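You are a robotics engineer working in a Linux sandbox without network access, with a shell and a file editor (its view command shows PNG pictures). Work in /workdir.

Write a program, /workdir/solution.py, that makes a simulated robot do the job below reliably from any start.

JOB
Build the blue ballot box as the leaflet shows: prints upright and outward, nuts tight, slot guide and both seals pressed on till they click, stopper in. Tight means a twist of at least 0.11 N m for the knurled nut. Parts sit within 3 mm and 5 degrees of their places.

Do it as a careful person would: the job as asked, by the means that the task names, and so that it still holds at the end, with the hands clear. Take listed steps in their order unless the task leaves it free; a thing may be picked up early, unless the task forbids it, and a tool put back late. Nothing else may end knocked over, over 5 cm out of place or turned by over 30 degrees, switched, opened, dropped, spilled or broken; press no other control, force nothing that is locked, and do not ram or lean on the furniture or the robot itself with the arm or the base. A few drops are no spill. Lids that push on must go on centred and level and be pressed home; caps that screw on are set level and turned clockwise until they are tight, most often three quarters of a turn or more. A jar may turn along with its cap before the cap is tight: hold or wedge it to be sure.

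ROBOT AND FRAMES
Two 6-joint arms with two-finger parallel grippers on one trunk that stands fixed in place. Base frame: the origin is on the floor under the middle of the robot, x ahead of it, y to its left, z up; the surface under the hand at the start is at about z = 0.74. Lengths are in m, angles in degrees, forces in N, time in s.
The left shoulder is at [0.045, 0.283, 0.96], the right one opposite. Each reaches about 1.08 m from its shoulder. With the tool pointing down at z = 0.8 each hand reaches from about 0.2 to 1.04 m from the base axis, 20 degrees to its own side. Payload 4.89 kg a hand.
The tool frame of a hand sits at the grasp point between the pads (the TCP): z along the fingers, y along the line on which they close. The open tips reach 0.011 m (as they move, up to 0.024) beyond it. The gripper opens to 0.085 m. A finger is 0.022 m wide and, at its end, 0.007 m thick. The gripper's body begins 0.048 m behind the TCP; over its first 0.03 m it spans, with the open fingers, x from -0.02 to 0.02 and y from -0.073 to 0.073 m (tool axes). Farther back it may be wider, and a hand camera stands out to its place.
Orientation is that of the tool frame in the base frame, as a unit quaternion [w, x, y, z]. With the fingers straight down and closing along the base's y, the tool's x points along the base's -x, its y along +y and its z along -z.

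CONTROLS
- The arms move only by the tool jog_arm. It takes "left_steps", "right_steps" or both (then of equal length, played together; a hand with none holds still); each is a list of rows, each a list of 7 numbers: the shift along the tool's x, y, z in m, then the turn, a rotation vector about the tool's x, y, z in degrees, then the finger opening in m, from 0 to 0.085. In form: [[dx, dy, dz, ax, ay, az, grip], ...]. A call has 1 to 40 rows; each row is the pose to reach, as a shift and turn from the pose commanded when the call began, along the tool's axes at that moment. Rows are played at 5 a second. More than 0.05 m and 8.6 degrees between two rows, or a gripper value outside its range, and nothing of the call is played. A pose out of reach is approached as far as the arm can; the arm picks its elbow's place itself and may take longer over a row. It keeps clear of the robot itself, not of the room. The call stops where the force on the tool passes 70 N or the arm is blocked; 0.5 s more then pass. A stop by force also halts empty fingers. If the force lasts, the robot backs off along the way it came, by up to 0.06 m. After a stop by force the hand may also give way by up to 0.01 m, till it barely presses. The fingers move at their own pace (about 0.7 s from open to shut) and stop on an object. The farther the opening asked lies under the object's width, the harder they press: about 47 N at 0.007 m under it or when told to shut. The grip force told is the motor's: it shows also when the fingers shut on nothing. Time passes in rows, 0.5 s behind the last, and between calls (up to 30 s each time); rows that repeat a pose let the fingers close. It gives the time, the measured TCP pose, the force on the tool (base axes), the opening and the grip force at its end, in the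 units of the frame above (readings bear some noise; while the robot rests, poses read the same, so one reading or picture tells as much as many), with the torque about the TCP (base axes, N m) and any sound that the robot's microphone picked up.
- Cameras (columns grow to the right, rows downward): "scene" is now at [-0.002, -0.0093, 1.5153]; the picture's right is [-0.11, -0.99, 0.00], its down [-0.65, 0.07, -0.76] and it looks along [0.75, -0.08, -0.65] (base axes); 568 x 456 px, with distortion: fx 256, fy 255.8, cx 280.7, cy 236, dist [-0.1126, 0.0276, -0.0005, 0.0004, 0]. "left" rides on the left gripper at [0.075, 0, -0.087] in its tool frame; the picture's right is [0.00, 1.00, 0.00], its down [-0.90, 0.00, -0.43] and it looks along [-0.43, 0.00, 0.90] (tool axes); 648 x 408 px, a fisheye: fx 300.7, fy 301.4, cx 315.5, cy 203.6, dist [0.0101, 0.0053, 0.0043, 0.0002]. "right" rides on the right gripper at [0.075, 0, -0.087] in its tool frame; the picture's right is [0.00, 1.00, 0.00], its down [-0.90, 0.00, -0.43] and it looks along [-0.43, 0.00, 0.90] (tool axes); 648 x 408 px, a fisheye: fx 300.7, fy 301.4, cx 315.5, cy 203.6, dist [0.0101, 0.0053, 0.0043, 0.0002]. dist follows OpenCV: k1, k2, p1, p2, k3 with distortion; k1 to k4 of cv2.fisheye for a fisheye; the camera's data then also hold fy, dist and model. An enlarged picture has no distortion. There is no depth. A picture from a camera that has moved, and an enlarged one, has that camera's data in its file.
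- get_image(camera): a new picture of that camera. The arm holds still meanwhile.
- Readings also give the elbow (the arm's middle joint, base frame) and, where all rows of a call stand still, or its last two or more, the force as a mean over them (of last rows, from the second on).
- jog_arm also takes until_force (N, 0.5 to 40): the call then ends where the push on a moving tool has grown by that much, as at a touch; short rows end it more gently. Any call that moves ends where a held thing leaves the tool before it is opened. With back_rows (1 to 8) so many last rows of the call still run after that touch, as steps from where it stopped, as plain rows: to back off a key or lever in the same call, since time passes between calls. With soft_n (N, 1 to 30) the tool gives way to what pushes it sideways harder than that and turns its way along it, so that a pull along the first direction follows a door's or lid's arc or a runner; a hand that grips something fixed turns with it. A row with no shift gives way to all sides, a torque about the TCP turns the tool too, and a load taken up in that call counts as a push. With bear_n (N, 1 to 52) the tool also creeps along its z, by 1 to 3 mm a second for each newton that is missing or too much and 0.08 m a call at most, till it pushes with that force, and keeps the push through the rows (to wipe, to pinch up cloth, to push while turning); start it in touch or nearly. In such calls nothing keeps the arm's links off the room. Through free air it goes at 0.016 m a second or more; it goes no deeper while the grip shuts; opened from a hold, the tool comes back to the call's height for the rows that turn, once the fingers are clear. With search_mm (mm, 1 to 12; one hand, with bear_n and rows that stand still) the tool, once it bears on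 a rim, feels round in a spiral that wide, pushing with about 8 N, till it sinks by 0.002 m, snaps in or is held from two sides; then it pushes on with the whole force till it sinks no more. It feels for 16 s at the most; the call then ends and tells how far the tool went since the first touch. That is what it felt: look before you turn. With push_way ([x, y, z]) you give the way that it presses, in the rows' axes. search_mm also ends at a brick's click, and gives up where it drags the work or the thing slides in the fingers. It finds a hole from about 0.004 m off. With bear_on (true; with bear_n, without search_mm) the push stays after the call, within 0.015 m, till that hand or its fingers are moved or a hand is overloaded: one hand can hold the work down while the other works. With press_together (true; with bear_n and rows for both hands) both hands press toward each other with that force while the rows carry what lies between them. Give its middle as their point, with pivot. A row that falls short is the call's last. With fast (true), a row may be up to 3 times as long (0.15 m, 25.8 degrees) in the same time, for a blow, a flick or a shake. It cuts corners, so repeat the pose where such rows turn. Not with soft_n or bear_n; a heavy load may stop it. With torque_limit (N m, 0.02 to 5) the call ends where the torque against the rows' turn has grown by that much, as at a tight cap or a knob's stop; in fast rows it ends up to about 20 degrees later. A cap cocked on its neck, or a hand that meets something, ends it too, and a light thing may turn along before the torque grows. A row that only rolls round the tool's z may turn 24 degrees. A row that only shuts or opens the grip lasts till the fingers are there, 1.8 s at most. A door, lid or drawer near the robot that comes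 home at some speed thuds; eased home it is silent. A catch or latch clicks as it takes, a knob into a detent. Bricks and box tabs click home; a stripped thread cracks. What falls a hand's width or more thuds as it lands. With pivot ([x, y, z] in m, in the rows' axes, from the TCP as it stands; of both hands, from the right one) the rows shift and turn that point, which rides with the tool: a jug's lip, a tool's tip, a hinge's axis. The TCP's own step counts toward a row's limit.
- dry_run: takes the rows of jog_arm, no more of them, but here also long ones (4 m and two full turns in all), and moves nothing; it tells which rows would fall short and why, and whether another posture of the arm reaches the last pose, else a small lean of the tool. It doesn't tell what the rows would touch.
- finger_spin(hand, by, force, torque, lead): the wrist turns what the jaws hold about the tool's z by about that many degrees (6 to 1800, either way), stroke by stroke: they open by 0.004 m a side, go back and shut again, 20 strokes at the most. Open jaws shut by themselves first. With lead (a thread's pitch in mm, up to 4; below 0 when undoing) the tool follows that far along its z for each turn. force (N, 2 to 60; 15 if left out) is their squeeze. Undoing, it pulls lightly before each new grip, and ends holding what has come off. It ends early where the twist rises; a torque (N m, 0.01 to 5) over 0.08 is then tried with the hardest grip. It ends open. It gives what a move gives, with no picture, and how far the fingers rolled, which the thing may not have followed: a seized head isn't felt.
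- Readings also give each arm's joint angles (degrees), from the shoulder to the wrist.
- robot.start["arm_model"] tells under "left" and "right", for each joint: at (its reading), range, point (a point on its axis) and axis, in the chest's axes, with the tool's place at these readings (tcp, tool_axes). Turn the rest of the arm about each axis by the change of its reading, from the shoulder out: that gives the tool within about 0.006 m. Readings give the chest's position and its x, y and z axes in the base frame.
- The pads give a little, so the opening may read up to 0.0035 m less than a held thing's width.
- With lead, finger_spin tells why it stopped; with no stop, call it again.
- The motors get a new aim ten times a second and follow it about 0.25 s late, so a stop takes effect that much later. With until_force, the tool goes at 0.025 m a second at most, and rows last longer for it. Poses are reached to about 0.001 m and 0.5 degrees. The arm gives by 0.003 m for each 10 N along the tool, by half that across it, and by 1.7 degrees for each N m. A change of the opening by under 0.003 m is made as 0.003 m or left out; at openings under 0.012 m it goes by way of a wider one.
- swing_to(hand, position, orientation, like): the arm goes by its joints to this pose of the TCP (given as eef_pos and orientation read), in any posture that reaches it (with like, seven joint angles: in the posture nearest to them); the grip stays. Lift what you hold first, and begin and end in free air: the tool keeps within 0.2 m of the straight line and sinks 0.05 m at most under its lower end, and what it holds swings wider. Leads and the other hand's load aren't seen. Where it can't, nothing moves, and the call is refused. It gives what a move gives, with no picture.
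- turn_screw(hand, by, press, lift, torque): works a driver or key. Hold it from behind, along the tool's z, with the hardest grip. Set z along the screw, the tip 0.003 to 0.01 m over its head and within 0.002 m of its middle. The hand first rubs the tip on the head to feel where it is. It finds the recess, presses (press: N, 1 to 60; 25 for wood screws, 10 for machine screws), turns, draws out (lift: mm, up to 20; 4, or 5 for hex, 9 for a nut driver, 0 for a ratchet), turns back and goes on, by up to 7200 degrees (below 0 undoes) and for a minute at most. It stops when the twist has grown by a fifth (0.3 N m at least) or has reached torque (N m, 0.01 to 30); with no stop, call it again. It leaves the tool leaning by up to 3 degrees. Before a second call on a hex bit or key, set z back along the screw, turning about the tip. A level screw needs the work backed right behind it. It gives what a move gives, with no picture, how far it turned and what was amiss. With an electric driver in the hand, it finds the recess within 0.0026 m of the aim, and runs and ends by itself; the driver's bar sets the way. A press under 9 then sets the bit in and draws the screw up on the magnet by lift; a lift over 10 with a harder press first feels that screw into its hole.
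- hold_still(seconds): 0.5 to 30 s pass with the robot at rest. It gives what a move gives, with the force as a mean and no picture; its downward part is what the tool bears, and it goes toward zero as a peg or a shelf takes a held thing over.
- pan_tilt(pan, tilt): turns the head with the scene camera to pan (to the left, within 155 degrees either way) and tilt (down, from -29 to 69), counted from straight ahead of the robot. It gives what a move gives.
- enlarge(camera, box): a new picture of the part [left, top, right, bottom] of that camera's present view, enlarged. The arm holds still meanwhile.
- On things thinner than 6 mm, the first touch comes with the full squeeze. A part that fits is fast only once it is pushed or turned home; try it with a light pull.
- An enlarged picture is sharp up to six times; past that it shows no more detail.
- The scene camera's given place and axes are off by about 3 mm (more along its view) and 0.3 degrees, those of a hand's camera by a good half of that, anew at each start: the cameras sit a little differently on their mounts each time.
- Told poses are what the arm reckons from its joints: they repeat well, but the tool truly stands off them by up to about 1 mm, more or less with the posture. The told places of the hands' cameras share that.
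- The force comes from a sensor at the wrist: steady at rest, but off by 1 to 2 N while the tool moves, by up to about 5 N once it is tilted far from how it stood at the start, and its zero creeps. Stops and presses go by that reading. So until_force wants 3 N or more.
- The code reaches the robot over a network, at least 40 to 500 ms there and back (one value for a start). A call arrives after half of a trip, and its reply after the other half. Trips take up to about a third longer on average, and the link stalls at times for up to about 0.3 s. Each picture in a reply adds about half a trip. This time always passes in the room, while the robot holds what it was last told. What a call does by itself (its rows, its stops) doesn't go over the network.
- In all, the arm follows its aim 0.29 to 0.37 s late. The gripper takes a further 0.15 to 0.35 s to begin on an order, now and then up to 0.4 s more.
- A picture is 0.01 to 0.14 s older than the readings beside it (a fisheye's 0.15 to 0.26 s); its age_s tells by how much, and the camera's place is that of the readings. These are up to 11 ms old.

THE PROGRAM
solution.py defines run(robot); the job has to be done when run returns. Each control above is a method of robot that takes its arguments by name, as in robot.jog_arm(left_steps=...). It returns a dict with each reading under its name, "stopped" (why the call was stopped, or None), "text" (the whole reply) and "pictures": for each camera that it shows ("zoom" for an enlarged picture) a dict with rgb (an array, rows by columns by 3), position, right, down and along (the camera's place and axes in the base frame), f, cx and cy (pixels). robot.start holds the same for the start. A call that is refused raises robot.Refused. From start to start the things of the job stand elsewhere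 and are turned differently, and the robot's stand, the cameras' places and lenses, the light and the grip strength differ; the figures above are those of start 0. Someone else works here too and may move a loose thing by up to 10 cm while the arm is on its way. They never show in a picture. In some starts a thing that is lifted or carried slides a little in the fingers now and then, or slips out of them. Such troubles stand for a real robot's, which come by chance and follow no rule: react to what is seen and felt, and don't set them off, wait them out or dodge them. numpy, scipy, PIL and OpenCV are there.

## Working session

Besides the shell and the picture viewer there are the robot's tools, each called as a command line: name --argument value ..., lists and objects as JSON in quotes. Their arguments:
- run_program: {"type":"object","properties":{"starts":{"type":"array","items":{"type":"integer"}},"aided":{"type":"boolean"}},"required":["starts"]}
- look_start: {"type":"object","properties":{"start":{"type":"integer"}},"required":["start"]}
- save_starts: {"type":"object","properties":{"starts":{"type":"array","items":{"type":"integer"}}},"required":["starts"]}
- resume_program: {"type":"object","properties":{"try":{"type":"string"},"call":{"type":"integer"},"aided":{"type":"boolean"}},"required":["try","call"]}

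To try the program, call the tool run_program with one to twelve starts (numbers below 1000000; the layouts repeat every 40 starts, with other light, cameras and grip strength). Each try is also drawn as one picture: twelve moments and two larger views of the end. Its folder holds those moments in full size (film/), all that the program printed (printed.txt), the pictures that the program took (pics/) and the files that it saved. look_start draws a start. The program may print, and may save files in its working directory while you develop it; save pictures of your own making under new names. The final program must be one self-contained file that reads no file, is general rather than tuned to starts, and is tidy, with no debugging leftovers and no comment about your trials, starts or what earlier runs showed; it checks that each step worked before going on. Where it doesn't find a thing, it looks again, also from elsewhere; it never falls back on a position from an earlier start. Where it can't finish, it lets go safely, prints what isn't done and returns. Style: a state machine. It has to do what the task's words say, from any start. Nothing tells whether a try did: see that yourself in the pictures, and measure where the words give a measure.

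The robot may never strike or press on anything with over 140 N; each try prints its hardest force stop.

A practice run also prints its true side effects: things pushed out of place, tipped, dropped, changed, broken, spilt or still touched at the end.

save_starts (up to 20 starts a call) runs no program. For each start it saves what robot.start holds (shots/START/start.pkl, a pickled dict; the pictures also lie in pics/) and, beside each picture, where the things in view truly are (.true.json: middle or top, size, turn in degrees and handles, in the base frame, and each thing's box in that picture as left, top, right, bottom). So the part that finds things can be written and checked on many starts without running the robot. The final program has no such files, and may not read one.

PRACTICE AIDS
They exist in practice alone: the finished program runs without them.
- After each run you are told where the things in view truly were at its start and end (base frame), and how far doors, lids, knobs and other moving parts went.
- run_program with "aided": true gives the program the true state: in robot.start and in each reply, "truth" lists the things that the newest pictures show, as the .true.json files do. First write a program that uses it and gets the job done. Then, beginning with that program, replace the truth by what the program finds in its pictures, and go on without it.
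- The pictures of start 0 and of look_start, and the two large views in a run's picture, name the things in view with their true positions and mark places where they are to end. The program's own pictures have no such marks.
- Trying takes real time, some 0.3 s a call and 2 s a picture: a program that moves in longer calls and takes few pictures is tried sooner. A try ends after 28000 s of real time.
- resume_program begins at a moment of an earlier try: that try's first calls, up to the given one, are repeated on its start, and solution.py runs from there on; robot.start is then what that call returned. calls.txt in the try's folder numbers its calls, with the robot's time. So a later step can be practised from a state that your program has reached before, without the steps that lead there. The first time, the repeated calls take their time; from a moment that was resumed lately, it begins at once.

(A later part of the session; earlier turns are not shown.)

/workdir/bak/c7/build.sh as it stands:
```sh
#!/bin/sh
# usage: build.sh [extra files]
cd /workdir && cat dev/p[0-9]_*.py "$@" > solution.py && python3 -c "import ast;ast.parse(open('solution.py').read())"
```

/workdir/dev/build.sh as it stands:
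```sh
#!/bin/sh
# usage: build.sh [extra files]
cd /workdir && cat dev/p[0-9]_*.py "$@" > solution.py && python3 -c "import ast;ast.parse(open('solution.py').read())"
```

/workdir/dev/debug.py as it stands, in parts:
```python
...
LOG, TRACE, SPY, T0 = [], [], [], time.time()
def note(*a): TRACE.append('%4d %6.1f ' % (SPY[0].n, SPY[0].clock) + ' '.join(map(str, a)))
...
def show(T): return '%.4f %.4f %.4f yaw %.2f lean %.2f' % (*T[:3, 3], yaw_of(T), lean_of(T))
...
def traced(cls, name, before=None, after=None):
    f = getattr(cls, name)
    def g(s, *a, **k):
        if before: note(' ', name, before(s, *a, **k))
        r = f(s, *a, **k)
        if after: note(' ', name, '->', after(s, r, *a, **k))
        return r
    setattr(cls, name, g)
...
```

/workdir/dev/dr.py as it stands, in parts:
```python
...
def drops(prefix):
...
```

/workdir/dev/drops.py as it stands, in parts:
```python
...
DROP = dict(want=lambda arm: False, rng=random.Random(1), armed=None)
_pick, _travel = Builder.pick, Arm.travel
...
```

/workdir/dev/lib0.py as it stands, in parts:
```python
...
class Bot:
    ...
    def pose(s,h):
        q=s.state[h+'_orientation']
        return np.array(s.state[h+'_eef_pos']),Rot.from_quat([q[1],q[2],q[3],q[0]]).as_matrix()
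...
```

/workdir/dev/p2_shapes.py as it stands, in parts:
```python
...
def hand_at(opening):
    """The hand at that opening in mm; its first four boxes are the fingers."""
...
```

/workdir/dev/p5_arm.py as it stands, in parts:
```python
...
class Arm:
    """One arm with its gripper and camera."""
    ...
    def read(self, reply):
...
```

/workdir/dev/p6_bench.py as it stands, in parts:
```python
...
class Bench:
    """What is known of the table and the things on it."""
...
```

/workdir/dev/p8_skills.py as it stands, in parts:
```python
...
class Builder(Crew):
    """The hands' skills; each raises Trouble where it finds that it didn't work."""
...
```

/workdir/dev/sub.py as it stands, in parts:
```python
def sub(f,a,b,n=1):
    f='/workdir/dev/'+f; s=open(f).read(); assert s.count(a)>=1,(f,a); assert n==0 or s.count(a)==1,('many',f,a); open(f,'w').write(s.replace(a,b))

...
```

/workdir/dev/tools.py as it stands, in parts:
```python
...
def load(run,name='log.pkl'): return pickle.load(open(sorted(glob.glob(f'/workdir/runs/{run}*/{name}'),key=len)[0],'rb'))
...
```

```bash
cd /workdir && sed -n 260,500p dev/p8_skills.py; cat dev/debug.py dev/drops.py dev/resume.sh
```

```text
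                return True
        return False

    def let_go(self, arm, spare=8 * MM):
        arm.load = None
        arm.fingers(min(WIDE, max(13 * MM, arm.gap + spare)))
        arm.shift(arm.within_reach(arm.aim @ at(z=-STAND_OFF)))

    def slide(self, arm, thing, goal):
        """Pinches a thing that carries others and slides it along the table."""
        self.park(self.other(arm))
        grip = sliding_grip(self.bench, arm, thing, goal)
        if not grip:
            raise Trouble(f"the {arm.name} hand can't get at the {thing.kind}")
        self.take(arm, thing, grip)
        arm.play([T @ inv(arm.hold) for T in sliding(thing.pose, goal, 0.005)], until_force=25)
        self.bench.move(thing, levelled(arm.pose @ arm.hold, TABLE))
        self.let_go(arm)
        self.update(arm, thing)
        if apart(thing.pose, goal) > 0.012:
            raise Trouble(f"the {thing.kind} didn't slide all the way")

    def set_down(self, arm, pose, blind=False):
        """Lowers the load to that pose; blind, it is lowered by feel alone and the fingers open wider."""
        thing = arm.load
        self.go(arm, at(z=0.025) @ pose @ inv(arm.hold))
        if not blind:
            self.own_look(arm)
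            arm.shift(at(z=6 * MM) @ pose @ inv(arm.hold))
        arm.sink(np.arange(1, 33 if blind else 11) * MM, 4)
        self.let_go(arm, 0.025 if blind else 8 * MM)
        thing.pose, thing.haunts = pose, []

    def put_aside(self, thing, avoid):
        """Sets a part on a free spot of the table, upright or a quarter turn nearer to that."""
        spots, turned_over = free_spots(self.bench, self.right, thing, avoid), lean_of(thing.pose) > 20
        for arm in (self.right, self.left):
            if choice := spots and righting(arm, thing, spots, self.bench.boxes(thing)):
                break
        else:
            raise Trouble(f"no hand can get at the {thing.kind}", thing)
        self.park(self.other(arm))
        self.lift(arm, thing, choice[0])
        self.set_down(arm, choice[1][-1])
        if turned_over:
            self.bench.things.remove(thing)
            self.inspect(thing.kind, thing.pose) or self.hunt(thing.kind, thing.pose[:2, 3])

    def put_away(self, arm, avoid=NOTHING, blind=False):
        """Sets whatever the hand holds on a free spot of the table, as it is; the plate goes back where it lay."""
        if thing := arm.load:
            if thing.kind == "top":
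                return self.set_down(arm, thing.haunts[0][0], blind)
            attitude = thing.pose if lean_of(thing.pose) > 20 else rz(yaw_of(thing.pose))
            spots = free_spots(self.bench, self.right, thing, avoid)
            if not spots:
                raise Trouble(f"there is no free spot for the {thing.kind}")
            self.set_down(arm, spots[0] @ resting(thing.shape, attitude), blind)

    def draw_back(self, arm):
        """Frees an empty hand along its fingers, and raises a full one."""
        if arm.load and arm.pose[2, 3] < 0.99:
            arm.shift(arm.within_reach(at(z=min(0.13, 1.0 - arm.pose[2, 3])) @ arm.aim), 0.01)
        elif not arm.load and clearance(arm.body(arm.pose, arm.gap), self.bench.boxes()) < 0.03:
            self.let_go(arm)

    def pass_panel(self, kind):
        """The left hand draws a panel from the rack, and the right takes it over by its top edge."""
        left, right = self.left, self.right
        if not left.load and not self.pick(left, self.bench.loose(kind), [[]]):
            raise Trouble(f"the left hand can't get at the {kind} panel")
        self.go(right, right.sighting(apply(HANDOVER, [0, 0, 0.055]), 0.22, 15, 45))
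        panel, grip = left.load, taking_over(kind)
        self.go(left, HANDOVER @ inv(left.hold))
        face = self.view(right, apply(panel.pose, panel.shape.corners))
        self.measure_load(left, face)
        facing_away = kind == "printed" and not print_faces(face, panel)
        if angle_between(panel.pose, HANDOVER) > 2:
            self.go(left, HANDOVER @ inv(left.hold))
        right.grip = 0.02
        self.go(right, panel.pose @ grip.pose @ at(z=-0.04))
        self.measure_load(left, self.view(right, apply(panel.pose, panel.shape.corners)), 2 * (1 - IN_PLANE))
        self.close_on(right, panel, grip)
        right.load, right.hold = panel, right.hold @ rz(180 * facing_away)
        self.let_go(left)
        self.go(left, at(0.6, 0.35, 1.05) @ pointing(-90, 40))

    def align(self, arm, seat):
        """Brings the load over its seat and measures both; gives the pose in which it will sit."""
        host, top = self.bench.one(seat.host), self.bench.one("top")
        poses = seat.poses(self.bench)
        costs = [way_strain(arm, seat.way(T), inv(arm.hold), arm.load.width, self.obstacles(arm)) for T in poses]
        local = inv(host.pose) @ poses[np.argmin(costs)]

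        def over():
            return at(z=seat.hover) @ host.pose @ local @ inv(arm.hold)

        arm.load.haunts[1:] = [(seat.way(host.pose @ local)[1], None)]
        self.go(arm, over())
        if arm.load is not top:
            self.update(arm, top if top.fitted else host)
        for _ in range(3):
            if apart(over(), arm.pose) > 3 * MM or angle_between(over(), arm.pose) > 1.5:
                arm.shift(over())
            self.own_look(arm)
            if seat.kind in PANELS:
                self.side_look(seat.hover)
            if apart(over(), arm.pose) < 4 * MM and angle_between(over(), arm.pose) < 2:
                break
        return (np.eye(4) if seat.corner is None else self.rod_shift(arm, seat)) @ host.pose @ local

    def settle(self, arm, pose):
        """Moves the load's foot to that pose, making up for how the arm misses its aim."""
        aim = pose @ inv(arm.hold)
        for _ in range(5):
            arm.play(arm.line(arm.aim, aim, 0.005) + [aim])
            miss = (pose - arm.load.pose)[:3, 3]
            if norm(miss[:2]) < 0.55 * MM:
                break
            aim = at(*0.7 * miss) @ aim

    def insert(self, arm, seat, pose):
        """Feels the load into its opening, trying round the aim where it catches, and lowers it till it rests."""
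        def height():
            return (arm.load.pose - pose)[2, 3]

        for x, y in PROBES:
            self.settle(arm, pose @ site(x, y, 3) @ at(z=seat.entry))
            arm.sink(np.arange(1, 9 + 0.4 * seat.push) * 0.8 * MM, seat.push)
            if height() < seat.entry - 2.6 * MM:
                break
            arm.shift(at(z=4 * MM) @ arm.aim)
        else:
            raise Trouble(f"the {seat.kind} doesn't find its opening", arm.load if seat.kind in ROUND else None)
        for more in (2, 8, 16):
            near = max(MM, height() - seat.rest - 3 * MM)
            arm.sink([*np.arange(5 * MM, near, 5 * MM), *(near + np.arange(7) * MM)], seat.push + more)
            if height() < seat.rest + min(4 * MM, 0.3 * (seat.entry - seat.rest)):
                return
        raise Trouble(f"the {seat.kind} sticks on its way down")

    def fetch(self, seat):
        """Gets a part for that seat into the right hand."""
        arm = self.right
        if not self.bench.loose(seat.kind):
            self.hunt(seat.kind, np.array(SPOTS[-2]))
        if seat.kind in PANELS:
            return self.pass_panel(seat.kind)
        self.park(self.left)
        if seat.kind == "top":
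            self.look_over(self.bench.one("base"))
        for _ in range(5):
            things = sorted(self.bench.loose(seat.kind), key=lambda thing: norm(thing.pose[:3, 3] - arm.shoulder))
            askew = [thing for thing in things if lean_of(thing.pose) > 20 and thing.kind != "top"]
            if not askew and self.pick(arm, things, [seat.way(T) for T in seat.poses(self.bench)]):
                return
            if seat.kind == "top":
                break
            self.put_aside((askew or things)[0], FINISHED.boxes(self.bench.one("base").pose))
            self.park(self.left)
        raise Trouble(f"the right hand can't get at the {seat.kind}")

    def fit(self, seat):
        """Sets a part in its seat, unless one has dropped into it, and sees that it sits there."""
        arm = self.right
        thing = next((each for each in self.bench.loose(seat.kind) if seat.holds(self.bench, each)), None)
        if arm.load or not thing:
            if not arm.load:
                self.fetch(seat)
            thing, pose = arm.load, self.align(arm, seat)
            self.insert(arm, seat, pose)
            arm.load, thing.pose, thing.haunts = None, at(z=seat.rest) @ pose, []
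            self.let_go(arm)
        seen = self.confirm(arm, thing)
        if seat.kind in ("top", "guide", "nut"):
            thing.pose = levelled(seen, thing.pose[2, 3])
        thing.carrier, thing.fitted, thing.haunts, seat.part = self.bench.one(seat.host), True, [], thing

    def screw_down(self, seat):
        """Runs the nut down its rod in long strokes, then tries that it is tight."""
        arm, nut = self.right, seat.part
        plate = seat.poses(self.bench)[0][2, 3]

        def round_nut(back=0.0):
            return arm.tool((nut.pose @ GRIPS["nut"][0].pose)[:3, 3] + back * UP, -UP, arm.twist(arm.aim))

        arm.grip = 0.028
        self.go(arm, round_nut(0.035))
        arm.play(arm.line(arm.aim, round_nut(), 0.005), until_force=6)
        stopped = False
        for _ in range(16):
            arm.grip = 0.028
            arm.roll(arm.twist(arm.aim) - STROKE / 2)
            pose = self.measure(arm, nut)
            if pose is None:
                raise Trouble("the nut isn't between the fingers", nut)
            nut.pose = levelled(pose, pose[2, 3])
            if stopped and nut.pose[2, 3] < plate + 1.5 * MM:
                break
            if apart(arm.pose, round_nut()) > MM or lean_of(arm.aim @ DOWN) > 0.7:
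                arm.shift(round_nut())
            arm.grip = 0.017
            stopped = arm.roll(STROKE, NUT_PITCH * STROKE / 360, torque_limit=TIGHT + 0.04)
        else:
            raise Trouble("the nut doesn't run down")
        arm.roll(90)
        reply = arm.read(self.robot.finger_spin(hand=arm.name, by=360, lead=NUT_PITCH / MM, torque=TIGHT))
        arm.aim = arm.pose
        self.let_go(arm)
        if "rose to the torque" not in reply["text"]:
            raise Trouble("the nut isn't tight")

    def press_home(self, seat):
        """Presses on the part's top with the fingertips, harder each time, till it clicks; the stopper has no catch."""
        arm, thing = self.right, seat.part
        arm.grip = 0.013 if thing.kind == "guide" else 0.0
        tips = [T @ at(z=thing.shape.high[2]) @ DOWN @ at(z=-finger_tip(arm.grip)) for T in all_round(seat.symmetry, thing.pose)]
        touch = min(tips, key=lambda T: abs(arm.twist(T) - arm.twist(arm.aim)) + 360 * (abs(arm.twist(T)) > 172))
        arm.fingers(arm.grip)
        self.go(arm, at(z=0.025) @ touch)
        arm.sink([*np.arange(5, 21, 5) * MM, *np.arange(21, 31) * MM], 4)
        proud = (arm.pose - touch)[2, 3]
        if abs(proud) > 5 * MM:
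            raise Trouble(f"the fingertips missed the {thing.kind}", thing)
        if proud > 1.8 * MM and thing.kind == "guide":
            thing.pose, thing.fitted, seat.part = at(z=proud) @ thing.pose, False, None
            raise Trouble("the guide hangs over its slot")
        for force in (24, 38, 52):
            if not arm.clicked():
                arm.play([arm.aim] * 10, bear_n=force)
                arm.aim = arm.pose
        way = seat.poses(self.bench)[0][2, 3] - thing.pose[2, 3]
        home = (arm.pose - touch)[2, 3] < way + 1.5 * MM if thing.kind == "stopper" else arm.clicked()
        arm.shift(at(z=0.05) @ touch)
        if not home:
            raise Trouble(f"the {thing.kind} doesn't go home")
        thing.pose = at(z=way) @ thing.pose


# ---- development only
import pickle, time, zlib, base64, traceback
np.set_printoptions(precision=4, suppress=True, linewidth=200)
LOG, TRACE, SPY, T0 = [], [], [], time.time()
def note(*a): TRACE.append('%4d %6.1f ' % (SPY[0].n, SPY[0].clock) + ' '.join(map(str, a)))
def say(*a): note(*a); print(TRACE[-1], flush=True)
def show(T): return '%.4f %.4f %.4f yaw %.2f lean %.2f' % (*T[:3, 3], yaw_of(T), lean_of(T))
def diff(A, B): return '%s %s' % (np.round((A - B)[:3, 3] * 1000, 1), np.round(rotvec_of(A @ inv(B)), 1))
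def name_of(shape): return next((k for k, s in SHAPES.items() if s is shape), 'other')
class Spy:
    def __init__(s, robot): s.r, s.n, s.Refused, s.start, s.texts, s.clock = robot, 0, robot.Refused, robot.start, [], 0.0
    def __getattr__(s, name):
        def call(**k):
            r = getattr(s.r, name)(**k); s.n += 1; s.last = r; s.clock = r.get('clock', s.clock)
            s.texts.append('%d %s %s\n%s\n' % (s.n, name, {a: (len(b), np.round(b[-1], 4).tolist()) if a.endswith('steps') else b for a, b in k.items()}, r['text']))
            odd = [l for l in r['text'].splitlines() if l.startswith(('heard', 'stopped'))]
            h = 'left' if 'left_steps' in k else 'right'
            if odd: note('     !', h, '; '.join(o.replace('stopped in ', '').replace('the force on the tool changed by as much as was asked', 'touch').split(';')[0] for o in odd)[:110], np.round(r[h + '_contact_force'], 1), 'z %.4f' % r[h + '_eef_pos'][2], 'gap', r[h + '_finger_gap'])
            return r
        return call
_view = Arm.view
def _logged(self, points, *a, **k):
    v = _view(self, points, *a, **k); v.index = len(LOG)
    LOG.append(dict(n=SPY[0].n, hand=self.name, tool=self.pose.copy(), gap=self.gap, camera=v.camera.copy(), fix=self.mount_error.copy(), fits=[],
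                    f=v.f, cx=v.centre[0], cy=v.centre[1], jpg=cv2.imencode('.png', v.rgb.astype(np.uint8))[1]))
    return v
Arm.view = _logged
_fit_near = fit_near
def fit_near(view, shape, pose, spreads, screens):
    shares = []
    global locate
    _locate = locate
    def locate(*a, **k):
        r = _locate(*a, **k); shares.append(r); return r
    try: seen = _fit_near(view, shape, pose, spreads, screens)
    finally: locate = _locate
    LOG[view.index]['fits'].append(dict(solids=[s.points for s in shape.solids], sharp=[s.sharp for s in shape.solids], lines=shape.lines, prior=pose, spreads=spreads, fits=shares, seen=seen, camera=view.camera.copy(),
                                        screens=[(name_of(s), T) for s, T in screens]))
    note('   see v%d' % view.index, name_of(shape), [round(s, 2) for _, s in shares], diff(seen, pose) if seen is not None else 'NONE')
    return seen
def traced(cls, name, before=None, after=None):
    f = getattr(cls, name)
    def g(s, *a, **k):
        if before: note(' ', name, before(s, *a, **k))
        r = f(s, *a, **k)
        if after: note(' ', name, '->', after(s, r, *a, **k))
        return r
    setattr(cls, name, g)
traced(Builder, 'take', lambda s, arm, t, g: '%s %s at %s tilt %d' % (arm.name, t.kind, show(t.pose), lean_of(t.pose @ g.pose @ DOWN)), lambda s, r, arm, t, g: 'gap %.4f' % arm.gap)
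traced(Builder, 'slide', lambda s, arm, t, goal: '%s %s' % (t.kind, diff(goal, t.pose)), lambda s, r, arm, t, goal: diff(t.pose, goal))
traced(Builder, 'set_down', lambda s, arm, pose, *a: show(pose))
traced(Builder, 'settle', None, lambda s, r, arm, pose: diff(arm.load.pose, pose))
traced(Builder, 'insert', None, lambda s, r, arm, seat, pose: diff(arm.load.pose, pose) + ' f %s' % arm.force)
traced(Builder, 'screw_down', None, lambda s, r, seat: show(seat.part.pose))
traced(Builder, 'press_home', lambda s, seat: s.right.heard, lambda s, r, seat: s.right.heard)
traced(Crew, 'search', lambda s, kind: kind)
traced(Crew, 'find_again', lambda s, t: t.kind)
traced(Arm, 'calibrate', None, lambda s, r: '%s %.2f %s' % (s.name, s.trust, diff(s.mount_error, np.eye(4))))
traced(Bench, 'survey', None, lambda s, r, views: 'edge %.3f missing %s\n' % (s.edge, s.missing()) + '\n'.join('      %s %s' % (t.kind, show(t.pose)) for t in s.things))
def checkpoint(job, spy):
    b = job.bench; T = b.things; ix = lambda t: T.index(t) if t in T else None
    S = dict(n=spy.n, bench=dict(b.__dict__, things=None), things=[dict(t.__dict__, shape=None, carrier=ix(t.carrier), haunts=[(p, ix(c)) for p, c in t.haunts]) for t in T],
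             arms=[dict(a.__dict__, robot=None, load=ix(a.load), lens=dict(a.lens, rgb=np.zeros(a.lens['rgb'].shape, np.uint8))) for a in (job.builder.right, job.builder.left)],
             seats=[dict(s.__dict__, part=ix(s.part)) for s in job.seats], state=job.state.name, interrupted=job.interrupted.name,
             trouble=(str(job.trouble), ix(getattr(job.trouble, 'missed', None))))
    return zlib.compress(pickle.dumps(S))
def restore(job, blob, spy):
    S = pickle.loads(zlib.decompress(base64.b64decode(blob))); b = job.bench; b.__dict__.update(S['bench'], things=[]); spy.n = S['n']
    th = lambda i: None if i is None else b.things[i]
    for d in S['things']:
        t = b.add(d['kind'], d['pose']); t.__dict__.update(d, shape=t.shape)
    for t in b.things: t.carrier, t.haunts = th(t.carrier), [(p, th(c)) for p, c in t.haunts]
    for a, d in zip((job.builder.right, job.builder.left), S['arms']): a.__dict__.update(d, robot=spy, load=th(d['load']))
    for s, d in zip(job.seats, S['seats']): s.__dict__.update({k: v for k, v in d.items() if k in ('done', 'strokes')}, part=th(d['part']))
    job.state, job.interrupted, job.trouble = State[S['state']], State[S['interrupted']], Trouble(S['trouble'][0], th(S['trouble'][1]))
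RESUME, STOP_AT = None, None
def run(robot):
    spy = Spy(robot); SPY[:] = [spy]; CP = {}
    if RESUME:
        class Stub: start = dict(robot.start, arm_model={h: dict(point=[[0, 0, 0]]) for h in ('left', 'right')}, pictures={h: dict(position=[0, 0, 0], right=[1, 0, 0], down=[0, 1, 0], along=[0, 0, 1]) for h in ('left', 'right')}, **{'chest position': [0, 0, 0]})
        for h in ('left', 'right'): Stub.start.update({h + '_orientation': [1, 0, 0, 0], h + '_eef_pos': [0, 0, 0], h + '_finger_gap': 0, h + '_contact_force': [0, 0, 0]})
        spy.start = Stub.start
    job = Job(spy)
    if RESUME: restore(job, RESUME, spy)
    try:
        last = None
        while job.state is not State.END and job.state.name != STOP_AT:
            CP[spy.n] = checkpoint(job, spy)
            note('==', job.state.name, 'wall %d cpu %d' % (time.time() - T0, time.process_time()))
            before = job.trouble
            job.state = job.step()
            if job.trouble is not before: note('TROUBLE', job.trouble, '|', ' < '.join(f.name for f in traceback.extract_tb(job.trouble.__traceback__)[::-1] if f.name != 'g'))
        CP[spy.n] = checkpoint(job, spy)
        say('end wall %d cpu %d' % (time.time() - T0, time.process_time()))
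    except Exception:
        traceback.print_exc(); note(traceback.format_exc())
    finally:
        pickle.dump(LOG, open('log.pkl', 'wb')); pickle.dump(CP, open('cp.pkl', 'wb'))
        open('trace.txt', 'w').write('\n'.join(TRACE) + '\n'); open('texts.txt', 'w').write('\n'.join(spy.texts))

# ---- development only: lets chosen parts fall on their way
import random
DROP = dict(want=lambda arm: False, rng=random.Random(1), armed=None)
_pick, _travel = Builder.pick, Arm.travel
def _armed_pick(s, arm, things, ways):
    way = _pick(s, arm, things, ways)
    DROP['armed'] = arm if DROP['want'](arm) else None
    return way
def _dropping_travel(s, stops):
    if DROP['armed'] is not s or not s.load: return _travel(s, stops)
    DROP['armed'] = None
    path, last = [], s.aim
    for stop in stops:
        if apart(last, stop) > MM or angle_between(last, stop) > 0.5: path += [s.within_reach(T) for T in s.line(last, stop)] + [stop]
        last = stop
    path = path + [last] * 2
    k = min(len(path) - 2, 17, DROP['rng'].choice([2, 3, 3, 4, 5, 7, 9, 11, 14]))
    rows = [[*map(float, T[:3, 3]), *map(float, rotvec_of(T)), float(s.grip if i < k else min(WIDE, s.gap + 0.012))] for i, T in enumerate(inv(s.aim) @ T for T in path[:k + 2])]
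    s.read(s.robot.jog_arm(**{s.name + '_steps': rows})); s.aim = s.pose
    note('DROPPED', s.load.kind, 'row', k, 'of', len(path), show(s.load.pose))
    if s.load.kind in PANELS or s.load.kind == 'top': s.play([s.aim] * 3)
    s.fingers(0.0); s.check_load()
Builder.pick, Arm.travel = _armed_pick, _dropping_travel
#!/bin/sh
# usage: resume.sh run call [STOP_STATE] -> builds solution.py with that checkpoint
cd /workdir; dev/build.sh dev/debug.py
python3 - "$1" "$2" "$3" >> solution.py <<'P'
import sys,glob,pickle,base64
C=pickle.load(open(glob.glob('runs/%s*/cp.pkl'%sys.argv[1])[0],'rb'))
print("RESUME = '%s'"%base64.b64encode(C[int(sys.argv[2])]).decode()); print("STOP_AT = %r"%(sys.argv[3] or None))
P
```

```bash
cd /workdir && export OMP_NUM_THREADS=1 && python3 - <<'E'
exec(open('/workdir/dev/sub.py').read())
sub('dev/debug.py', "traced(Crew, 'search', lambda s, kind: kind)\n", """traced(Crew, 'search', lambda s, kind: kind)
traced(Crew, 'hunt', lambda s, kind, near, *a: '%s %s' % (kind, near), lambda s, r, *a: show(r.pose))
traced(Crew, 'inspect', lambda s, kind, pose, *a: '%s %s' % (kind, show(pose)), lambda s, r, *a: r and show(r.pose))
traced(Builder, 'put_aside', lambda s, t, avoid: '%s %s' % (t.kind, show(t.pose)))
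_find_fallen = Bench.find_fallen
def _logged_fallen(s, kind, views, hints=(), mirages=()):
    t0 = time.process_time(); pose, w = _find_fallen(s, kind, views, hints, mirages)
    note('   fallen', kind, ['v%d' % v.index for v in views], 'hints %d' % len(hints), '%.2f' % w, pose is not None and show(pose), 'cpu %.1f' % (time.process_time() - t0))
    LOG[views[0].index].setdefault('fallen', []).append(dict(kind=kind, views=[v.index for v in views], hints=list(hints), mirages=list(mirages), pose=pose, weight=w, edge=s.edge, things=[(t.kind, t.pose.copy()) for t in s.things],
        screens=[[(next((('hand', k) for k in range(90) if hand_at(k) is sh), None), T) for sh, T in v.screens] for v in views]))
    return pose, w
Bench.find_fallen = _logged_fallen
""")
sub('dev/drops.py', """_pick, _travel = Builder.pick, Arm.travel
def _armed_pick(s, arm, things, ways):
    way = _pick(s, arm, things, ways)
    DROP['armed'] = arm if DROP['want'](arm) else None
    return way""", """_pick, _travel = Builder.pick, Arm.travel
def _armed_pick(s, arm, things, ways):
    way = _pick(s, arm, things, ways)
    DROP['armed'] = arm if way and DROP['want'](arm) else None
    return way""")
E
cat dev/sub.py; cat dev/fakeall.sh; cat dev/exp_drop.py; time sh dev/fakeall.sh 2>&1 | tail -50
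```

```text
def sub(f,a,b,n=1):
    f='/workdir/dev/'+f; s=open(f).read(); assert s.count(a)>=1,(f,a); assert n==0 or s.count(a)==1,('many',f,a); open(f,'w').write(s.replace(a,b))

def between(f,a,b,new):
    p='/workdir/dev/'+f; s=open(p).read(); i=s.index(a); j=s.index(b,i) if b else len(s); open(p,'w').write(s[:i]+new+s[j:])
export OMP_NUM_THREADS=1; cd /workdir
(python3 dev/fake.py $(seq 0 2 39) > /tmp/fa.txt 2>&1 &  python3 dev/fake.py $(seq 1 2 39) > /tmp/fb.txt 2>&1; wait)
echo built $(cat /tmp/fa.txt /tmp/fb.txt | grep -c "is built"); cat /tmp/fa.txt /tmp/fb.txt | grep -v "is built" | grep -v "^[0-9]* t " | sort | uniq -c | sort -rn | head -8 | cut -c1-150
cat /tmp/fa.txt /tmp/fb.txt | grep -A1 "Not done" | grep "^[0-9]* t " | cut -c1-120 | head -5
cat /tmp/fa.txt /tmp/fb.txt | grep "^[0-9]* t " | tr ' ' '\n' | grep -E "^[a-z]+[0-9]+x?$" | sort | uniq -c | tr -s ' \n' ' '

def collect(job, spy, arm, thing, out):
    b = job.builder; point = thing.pose[:3, 3] * [1, 1, 0] + UP * TABLE; point[0] = max(point[0], job.bench.edge + 0.08)
    job.bench.things.remove(thing); b.draw_back(arm); arm.grip = WIDE; b.park(b.other(arm)); ids = []; truth = {}
    for yaw, tilt in ((0, 60 * (point[0] - 0.8)), (-60, 25), (35, 25)):
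        try: b.go(arm, arm.within_reach(arm.sighting(point, 0.38, yaw * arm.side, tilt)))
        except Trouble as t: note('no view', t); continue
        v = b.view(arm, point + np.array([(0.15 * i, 0.17 * j, 0) for i, j in SIGNS])); ids.append(v.index)
        for t in spy.last.get('truth', []) or []: truth[(t['name'], tuple(t['centre']))] = t
    out.append(dict(kind=thing.kind, at=thing.pose, views=ids, truth=list(truth.values()), cp=checkpoint(job, spy)))
def run(robot):
    spy = Spy(robot); SPY[:] = [spy]; job = Job(spy); b = job.builder; out = []
    seed = int(abs(robot.start['right_eef_pos'][1]) * 1e4); DROP['rng'] = rng = random.Random(seed)
    def until(test):
        while job.state not in (State.END, State.GIVE_UP) and not test(): job.state = job.step()
    def drop(seat):
        DROP['want'] = lambda arm: True
        try:
            b.fetch(seat); note('carried', seat.kind)
            if seat.kind not in PANELS: b.go(b.right, at(z=seat.hover) @ job.bench.one('base').pose @ (seat.pose if seat.host == 'base' else site(0, -32, 120)) @ inv(b.right.hold))
        except (Trouble, robot.Refused) as t:
            note('TROUBLE', t)
            if 'left the fingers' in str(t): collect(job, spy, b.left if seat.kind in PANELS else b.right, t.missed, out)
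            else:
                for arm in (b.left, b.right): b.draw_back(arm)
        DROP['want'] = lambda arm: False
    try:
        until(lambda: job.state is State.POSTS)
        k = rng.choice([0, 0, 1, 1, 2, 2]) if seed % 4 else -1
        if k < 0:
            for seat in job.seats[:3]: drop(seat)
        else:
            until(lambda: job.state is State.PANELS and sum(s.done for s in job.seats) >= 4 + k)
            for seat in job.seats[4 + k:8]: drop(seat)
        for seat in job.seats[9:12] + job.seats[13:]:
            if job.bench.loose(seat.kind) and lean_of(job.bench.loose(seat.kind)[0].pose) < 45:
                if seat.kind in ('guide', 'stopper'): seat.host, seat.pose = 'base', site(0, -32, 120)
                drop(seat)
    except Exception:
        traceback.print_exc(); note(traceback.format_exc())
    finally:
        pickle.dump(LOG, open('log.pkl', 'wb')); pickle.dump(out, open('drops.pkl', 'wb'))
        open('trace.txt', 'w').write('\n'.join(TRACE) + '\n'); open('texts.txt', 'w').write('\n'.join(spy.texts))
built 40
 1 guide30 2 nut15 20 nut20 12 nut30 8 post20 2 post30 1 printed50 8 rack15 6 seal20 3 seal30 1 stopper30 1 stopper45 4 top12 1 top20 1 top24 Traceback (most recent call last):
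  File "<stdin>", line 2, in <module>
  File "<string>", line 2, in sub
FileNotFoundError: [Errno 2] No such file or directory: '/workdir/dev/dev/debug.py'

real	3m46.698s
user	6m43.985s
sys	0m0.252s
```

```bash
cd /workdir && export OMP_NUM_THREADS=1 && python3 - <<'E'
exec(open('/workdir/dev/sub.py').read())
if 'Crew, \'hunt\'' not in open('dev/debug.py').read():
  sub('debug.py', "traced(Crew, 'search', lambda s, kind: kind)\n", """traced(Crew, 'search', lambda s, kind: kind)
traced(Crew, 'hunt', lambda s, kind, near, *a: '%s %s' % (kind, near), lambda s, r, *a: show(r.pose))
traced(Crew, 'inspect', lambda s, kind, pose, *a: '%s %s' % (kind, show(pose)), lambda s, r, *a: r and show(r.pose))
traced(Builder, 'put_aside', lambda s, t, avoid: '%s %s' % (t.kind, show(t.pose)))
_find_fallen = Bench.find_fallen
def _logged_fallen(s, kind, views, hints=(), mirages=()):
    t0 = time.process_time(); pose, w = _find_fallen(s, kind, views, hints, mirages)
    note('   fallen', kind, ['v%d' % v.index for v in views], 'hints %d' % len(hints), '%.2f' % w, pose is not None and show(pose), 'cpu %.1f' % (time.process_time() - t0))
    LOG[views[0].index].setdefault('fallen', []).append(dict(kind=kind, views=[v.index for v in views], hints=list(hints), mirages=list(mirages), pose=pose, weight=w, edge=s.edge, things=[(t.kind, t.pose.copy()) for t in s.things],
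        screens=[[(next((k for k in range(90) if hand_at(k) is sh), None), T) for sh, T in v.screens] for v in views]))
    return pose, w
Bench.find_fallen = _logged_fallen
""")
  sub('drops.py', "DROP['armed'] = arm if DROP['want'](arm) else None", "DROP['armed'] = arm if way and DROP['want'](arm) else None")
E
grep -n "hunt\|inspect" dev/debug.py | cut -c1-100; grep -n "armed'\] = arm" dev/drops.py; cat dev/tr.sh; cat dev/lv.py | head -70
```

```text
59:traced(Crew, 'hunt', lambda s, kind, near, *a: '%s %s' % (kind, near), lambda s, r, *a: show(r.po
60:traced(Crew, 'inspect', lambda s, kind, pose, *a: '%s %s' % (kind, show(pose)), lambda s, r, *a: 
8:    DROP['armed'] = arm if way and DROP['want'](arm) else None
#!/bin/sh
# usage: tr.sh run_start from to [keep settle]
awk -v a=${2:-0} -v b=${3:-99999} '{ if ($1+0==$1 && $1!="") n=$1; if (n>=a && n<=b) print }' /workdir/runs/$1*/trace.txt | sed -e 's/stopped in row \([0-9]*\) ([a-z]* hand): the force on the tool changed.*as far[a-z ]*/touch row \1 /' -e 's/  */ /g' -e 's/\[ /[/g' | grep -v "${4:-settle}" | cut -c1-190
exec(open('/workdir/dev/layouts.py').read())
import functools
@functools.lru_cache(8)
def log_of(run): return load(run)
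def case(run,i,k=0):
    e=log_of(run)[i]; f=e['fits'][k]; v=view_of(e); v.camera=f['camera']
    shape=Shape([Solid(p,s) for p,s in zip(f['solids'],f.get('sharp',[True]*99))],f['lines']); screens=[(SHAPES[n],T) for n,T in f['screens']]
    return v,shape,f,screens
def overlay(v,shape,poses,screens,gain=1.4,size=None,crop=False):
    im=np.clip(v.rgb[...,::-1]*gain,0,255).astype(np.uint8); uvs=[]
    for T,col in zip(poses,[(0,255,0),(0,0,255),(255,255,0)]):
        if T is None: continue
        uv=v.project(apply(T,outline(v,shape,T,screens,6)[0])); uvs.append(uv)
        for u,w in uv: cv2.circle(im,(int(u*16),int(w*16)),16,col,-1,cv2.LINE_AA,4)
    if crop:
        a=np.vstack(uvs); o=np.maximum(a.min(0)-25,0).astype(int); h=(a.max(0)+25).astype(int); im=im[o[1]:h[1],o[0]:h[0]]
    if size: s=size/max(im.shape[:2]); im=cv2.resize(im,None,fx=s,fy=s,interpolation=cv2.INTER_AREA if s<1 else cv2.INTER_CUBIC)
    return im
def tile(ims,cols,name='/tmp/m.png',labels=None):
    h=max(i.shape[0] for i in ims); w=max(i.shape[1] for i in ims); rows=-(-len(ims)//cols); out=np.zeros((h*rows,w*cols,3),np.uint8)
    for k,im in enumerate(ims):
        y,x=h*(k//cols),w*(k%cols); out[y:y+im.shape[0],x:x+im.shape[1]]=im
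        if labels: cv2.putText(out,labels[k],(x+4,y+18),0,0.6,(0,255,255),2)
    cv2.imwrite(name,out)
def diff(A, B): return '%s %s' % (np.round((A - B)[:3, 3] * 1000, 1), np.round(rotvec_of(A @ inv(B)), 1))
if __name__=='__main__' and len(sys.argv)>1 and sys.argv[0].endswith('lv.py'):
    ims=[];lab=[]
    for a in sys.argv[1:]:
        run,i,*k=a.split(':'); e=log_of(run)[int(i)]
        if not e['fits'] or k==['r']: im=np.clip(view_of(e).rgb[...,::-1]*1.4,0,255).astype(np.uint8); ims.append(cv2.resize(im,(600,600*im.shape[0]//im.shape[1])))
        else:
            v,shape,f,scr=case(run,int(i),int(k[0]) if k else 0); ims.append(overlay(v,shape,[f['seen'],f['prior']],scr,size=600))
        lab.append(a[-12:])
    tile(ims,min(3,len(ims)),labels=lab)
import zlib
def job_at(run,call=None,robot=None):
    C=load(run,'cp.pkl'); n=max(k for k in C if call is None or k<=call); S=pickle.loads(zlib.decompress(C[n]))
    class R:
        start=start_of(int(run.split('start')[1])); Refused=ValueError
    job=Job(robot or R); b=job.bench; b.__dict__.update(S['bench'],things=[]); th=lambda i: None if i is None else b.things[i]
    for d in S['things']: t=b.add(d['kind'],d['pose']); t.__dict__.update(d,shape=t.shape)
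    for t in b.things: t.carrier,t.haunts=th(t.carrier),[(p,th(c)) for p,c in t.haunts]
    for a,d in zip((job.builder.right,job.builder.left),S['arms']): a.__dict__.update(d,robot=robot,load=th(d['load']))
    for s,d in zip(job.seats,S['seats']): s.__dict__.update(done=d['done'],part=th(d['part']))
    job.state=State[S['state']]; return job
def survey_views(run): return [view_of(e) for i,e in enumerate(log_of(run)[:12]) if i not in (0,5)]
```

```bash
cd /workdir && cat > dev/want1.py <<'E'

_run = run
def run(robot):
    seed = int(abs(robot.start['right_eef_pos'][1]) * 1e4); DROP['rng'] = rng = random.Random(seed + 7)
    plan = {'post': rng.choice([0, 1, 2, 3, 9, 9]), 'nut': rng.choice([0, 1, 2, 3]), 'seal': rng.choice([0, 1, 1]), 'guide': rng.choice([0, 9]), 'stopper': rng.choice([0, 9])}
    count = collections.Counter()
    def want(arm):
        kind = arm.load.kind; count[kind] += 1
        return plan.get(kind, 99) == count[kind] - 1
    DROP['want'] = want
    _run(robot)
E
dev/build.sh dev/debug.py dev/drops.py dev/want1.py && echo ok
```

```text
ok
```

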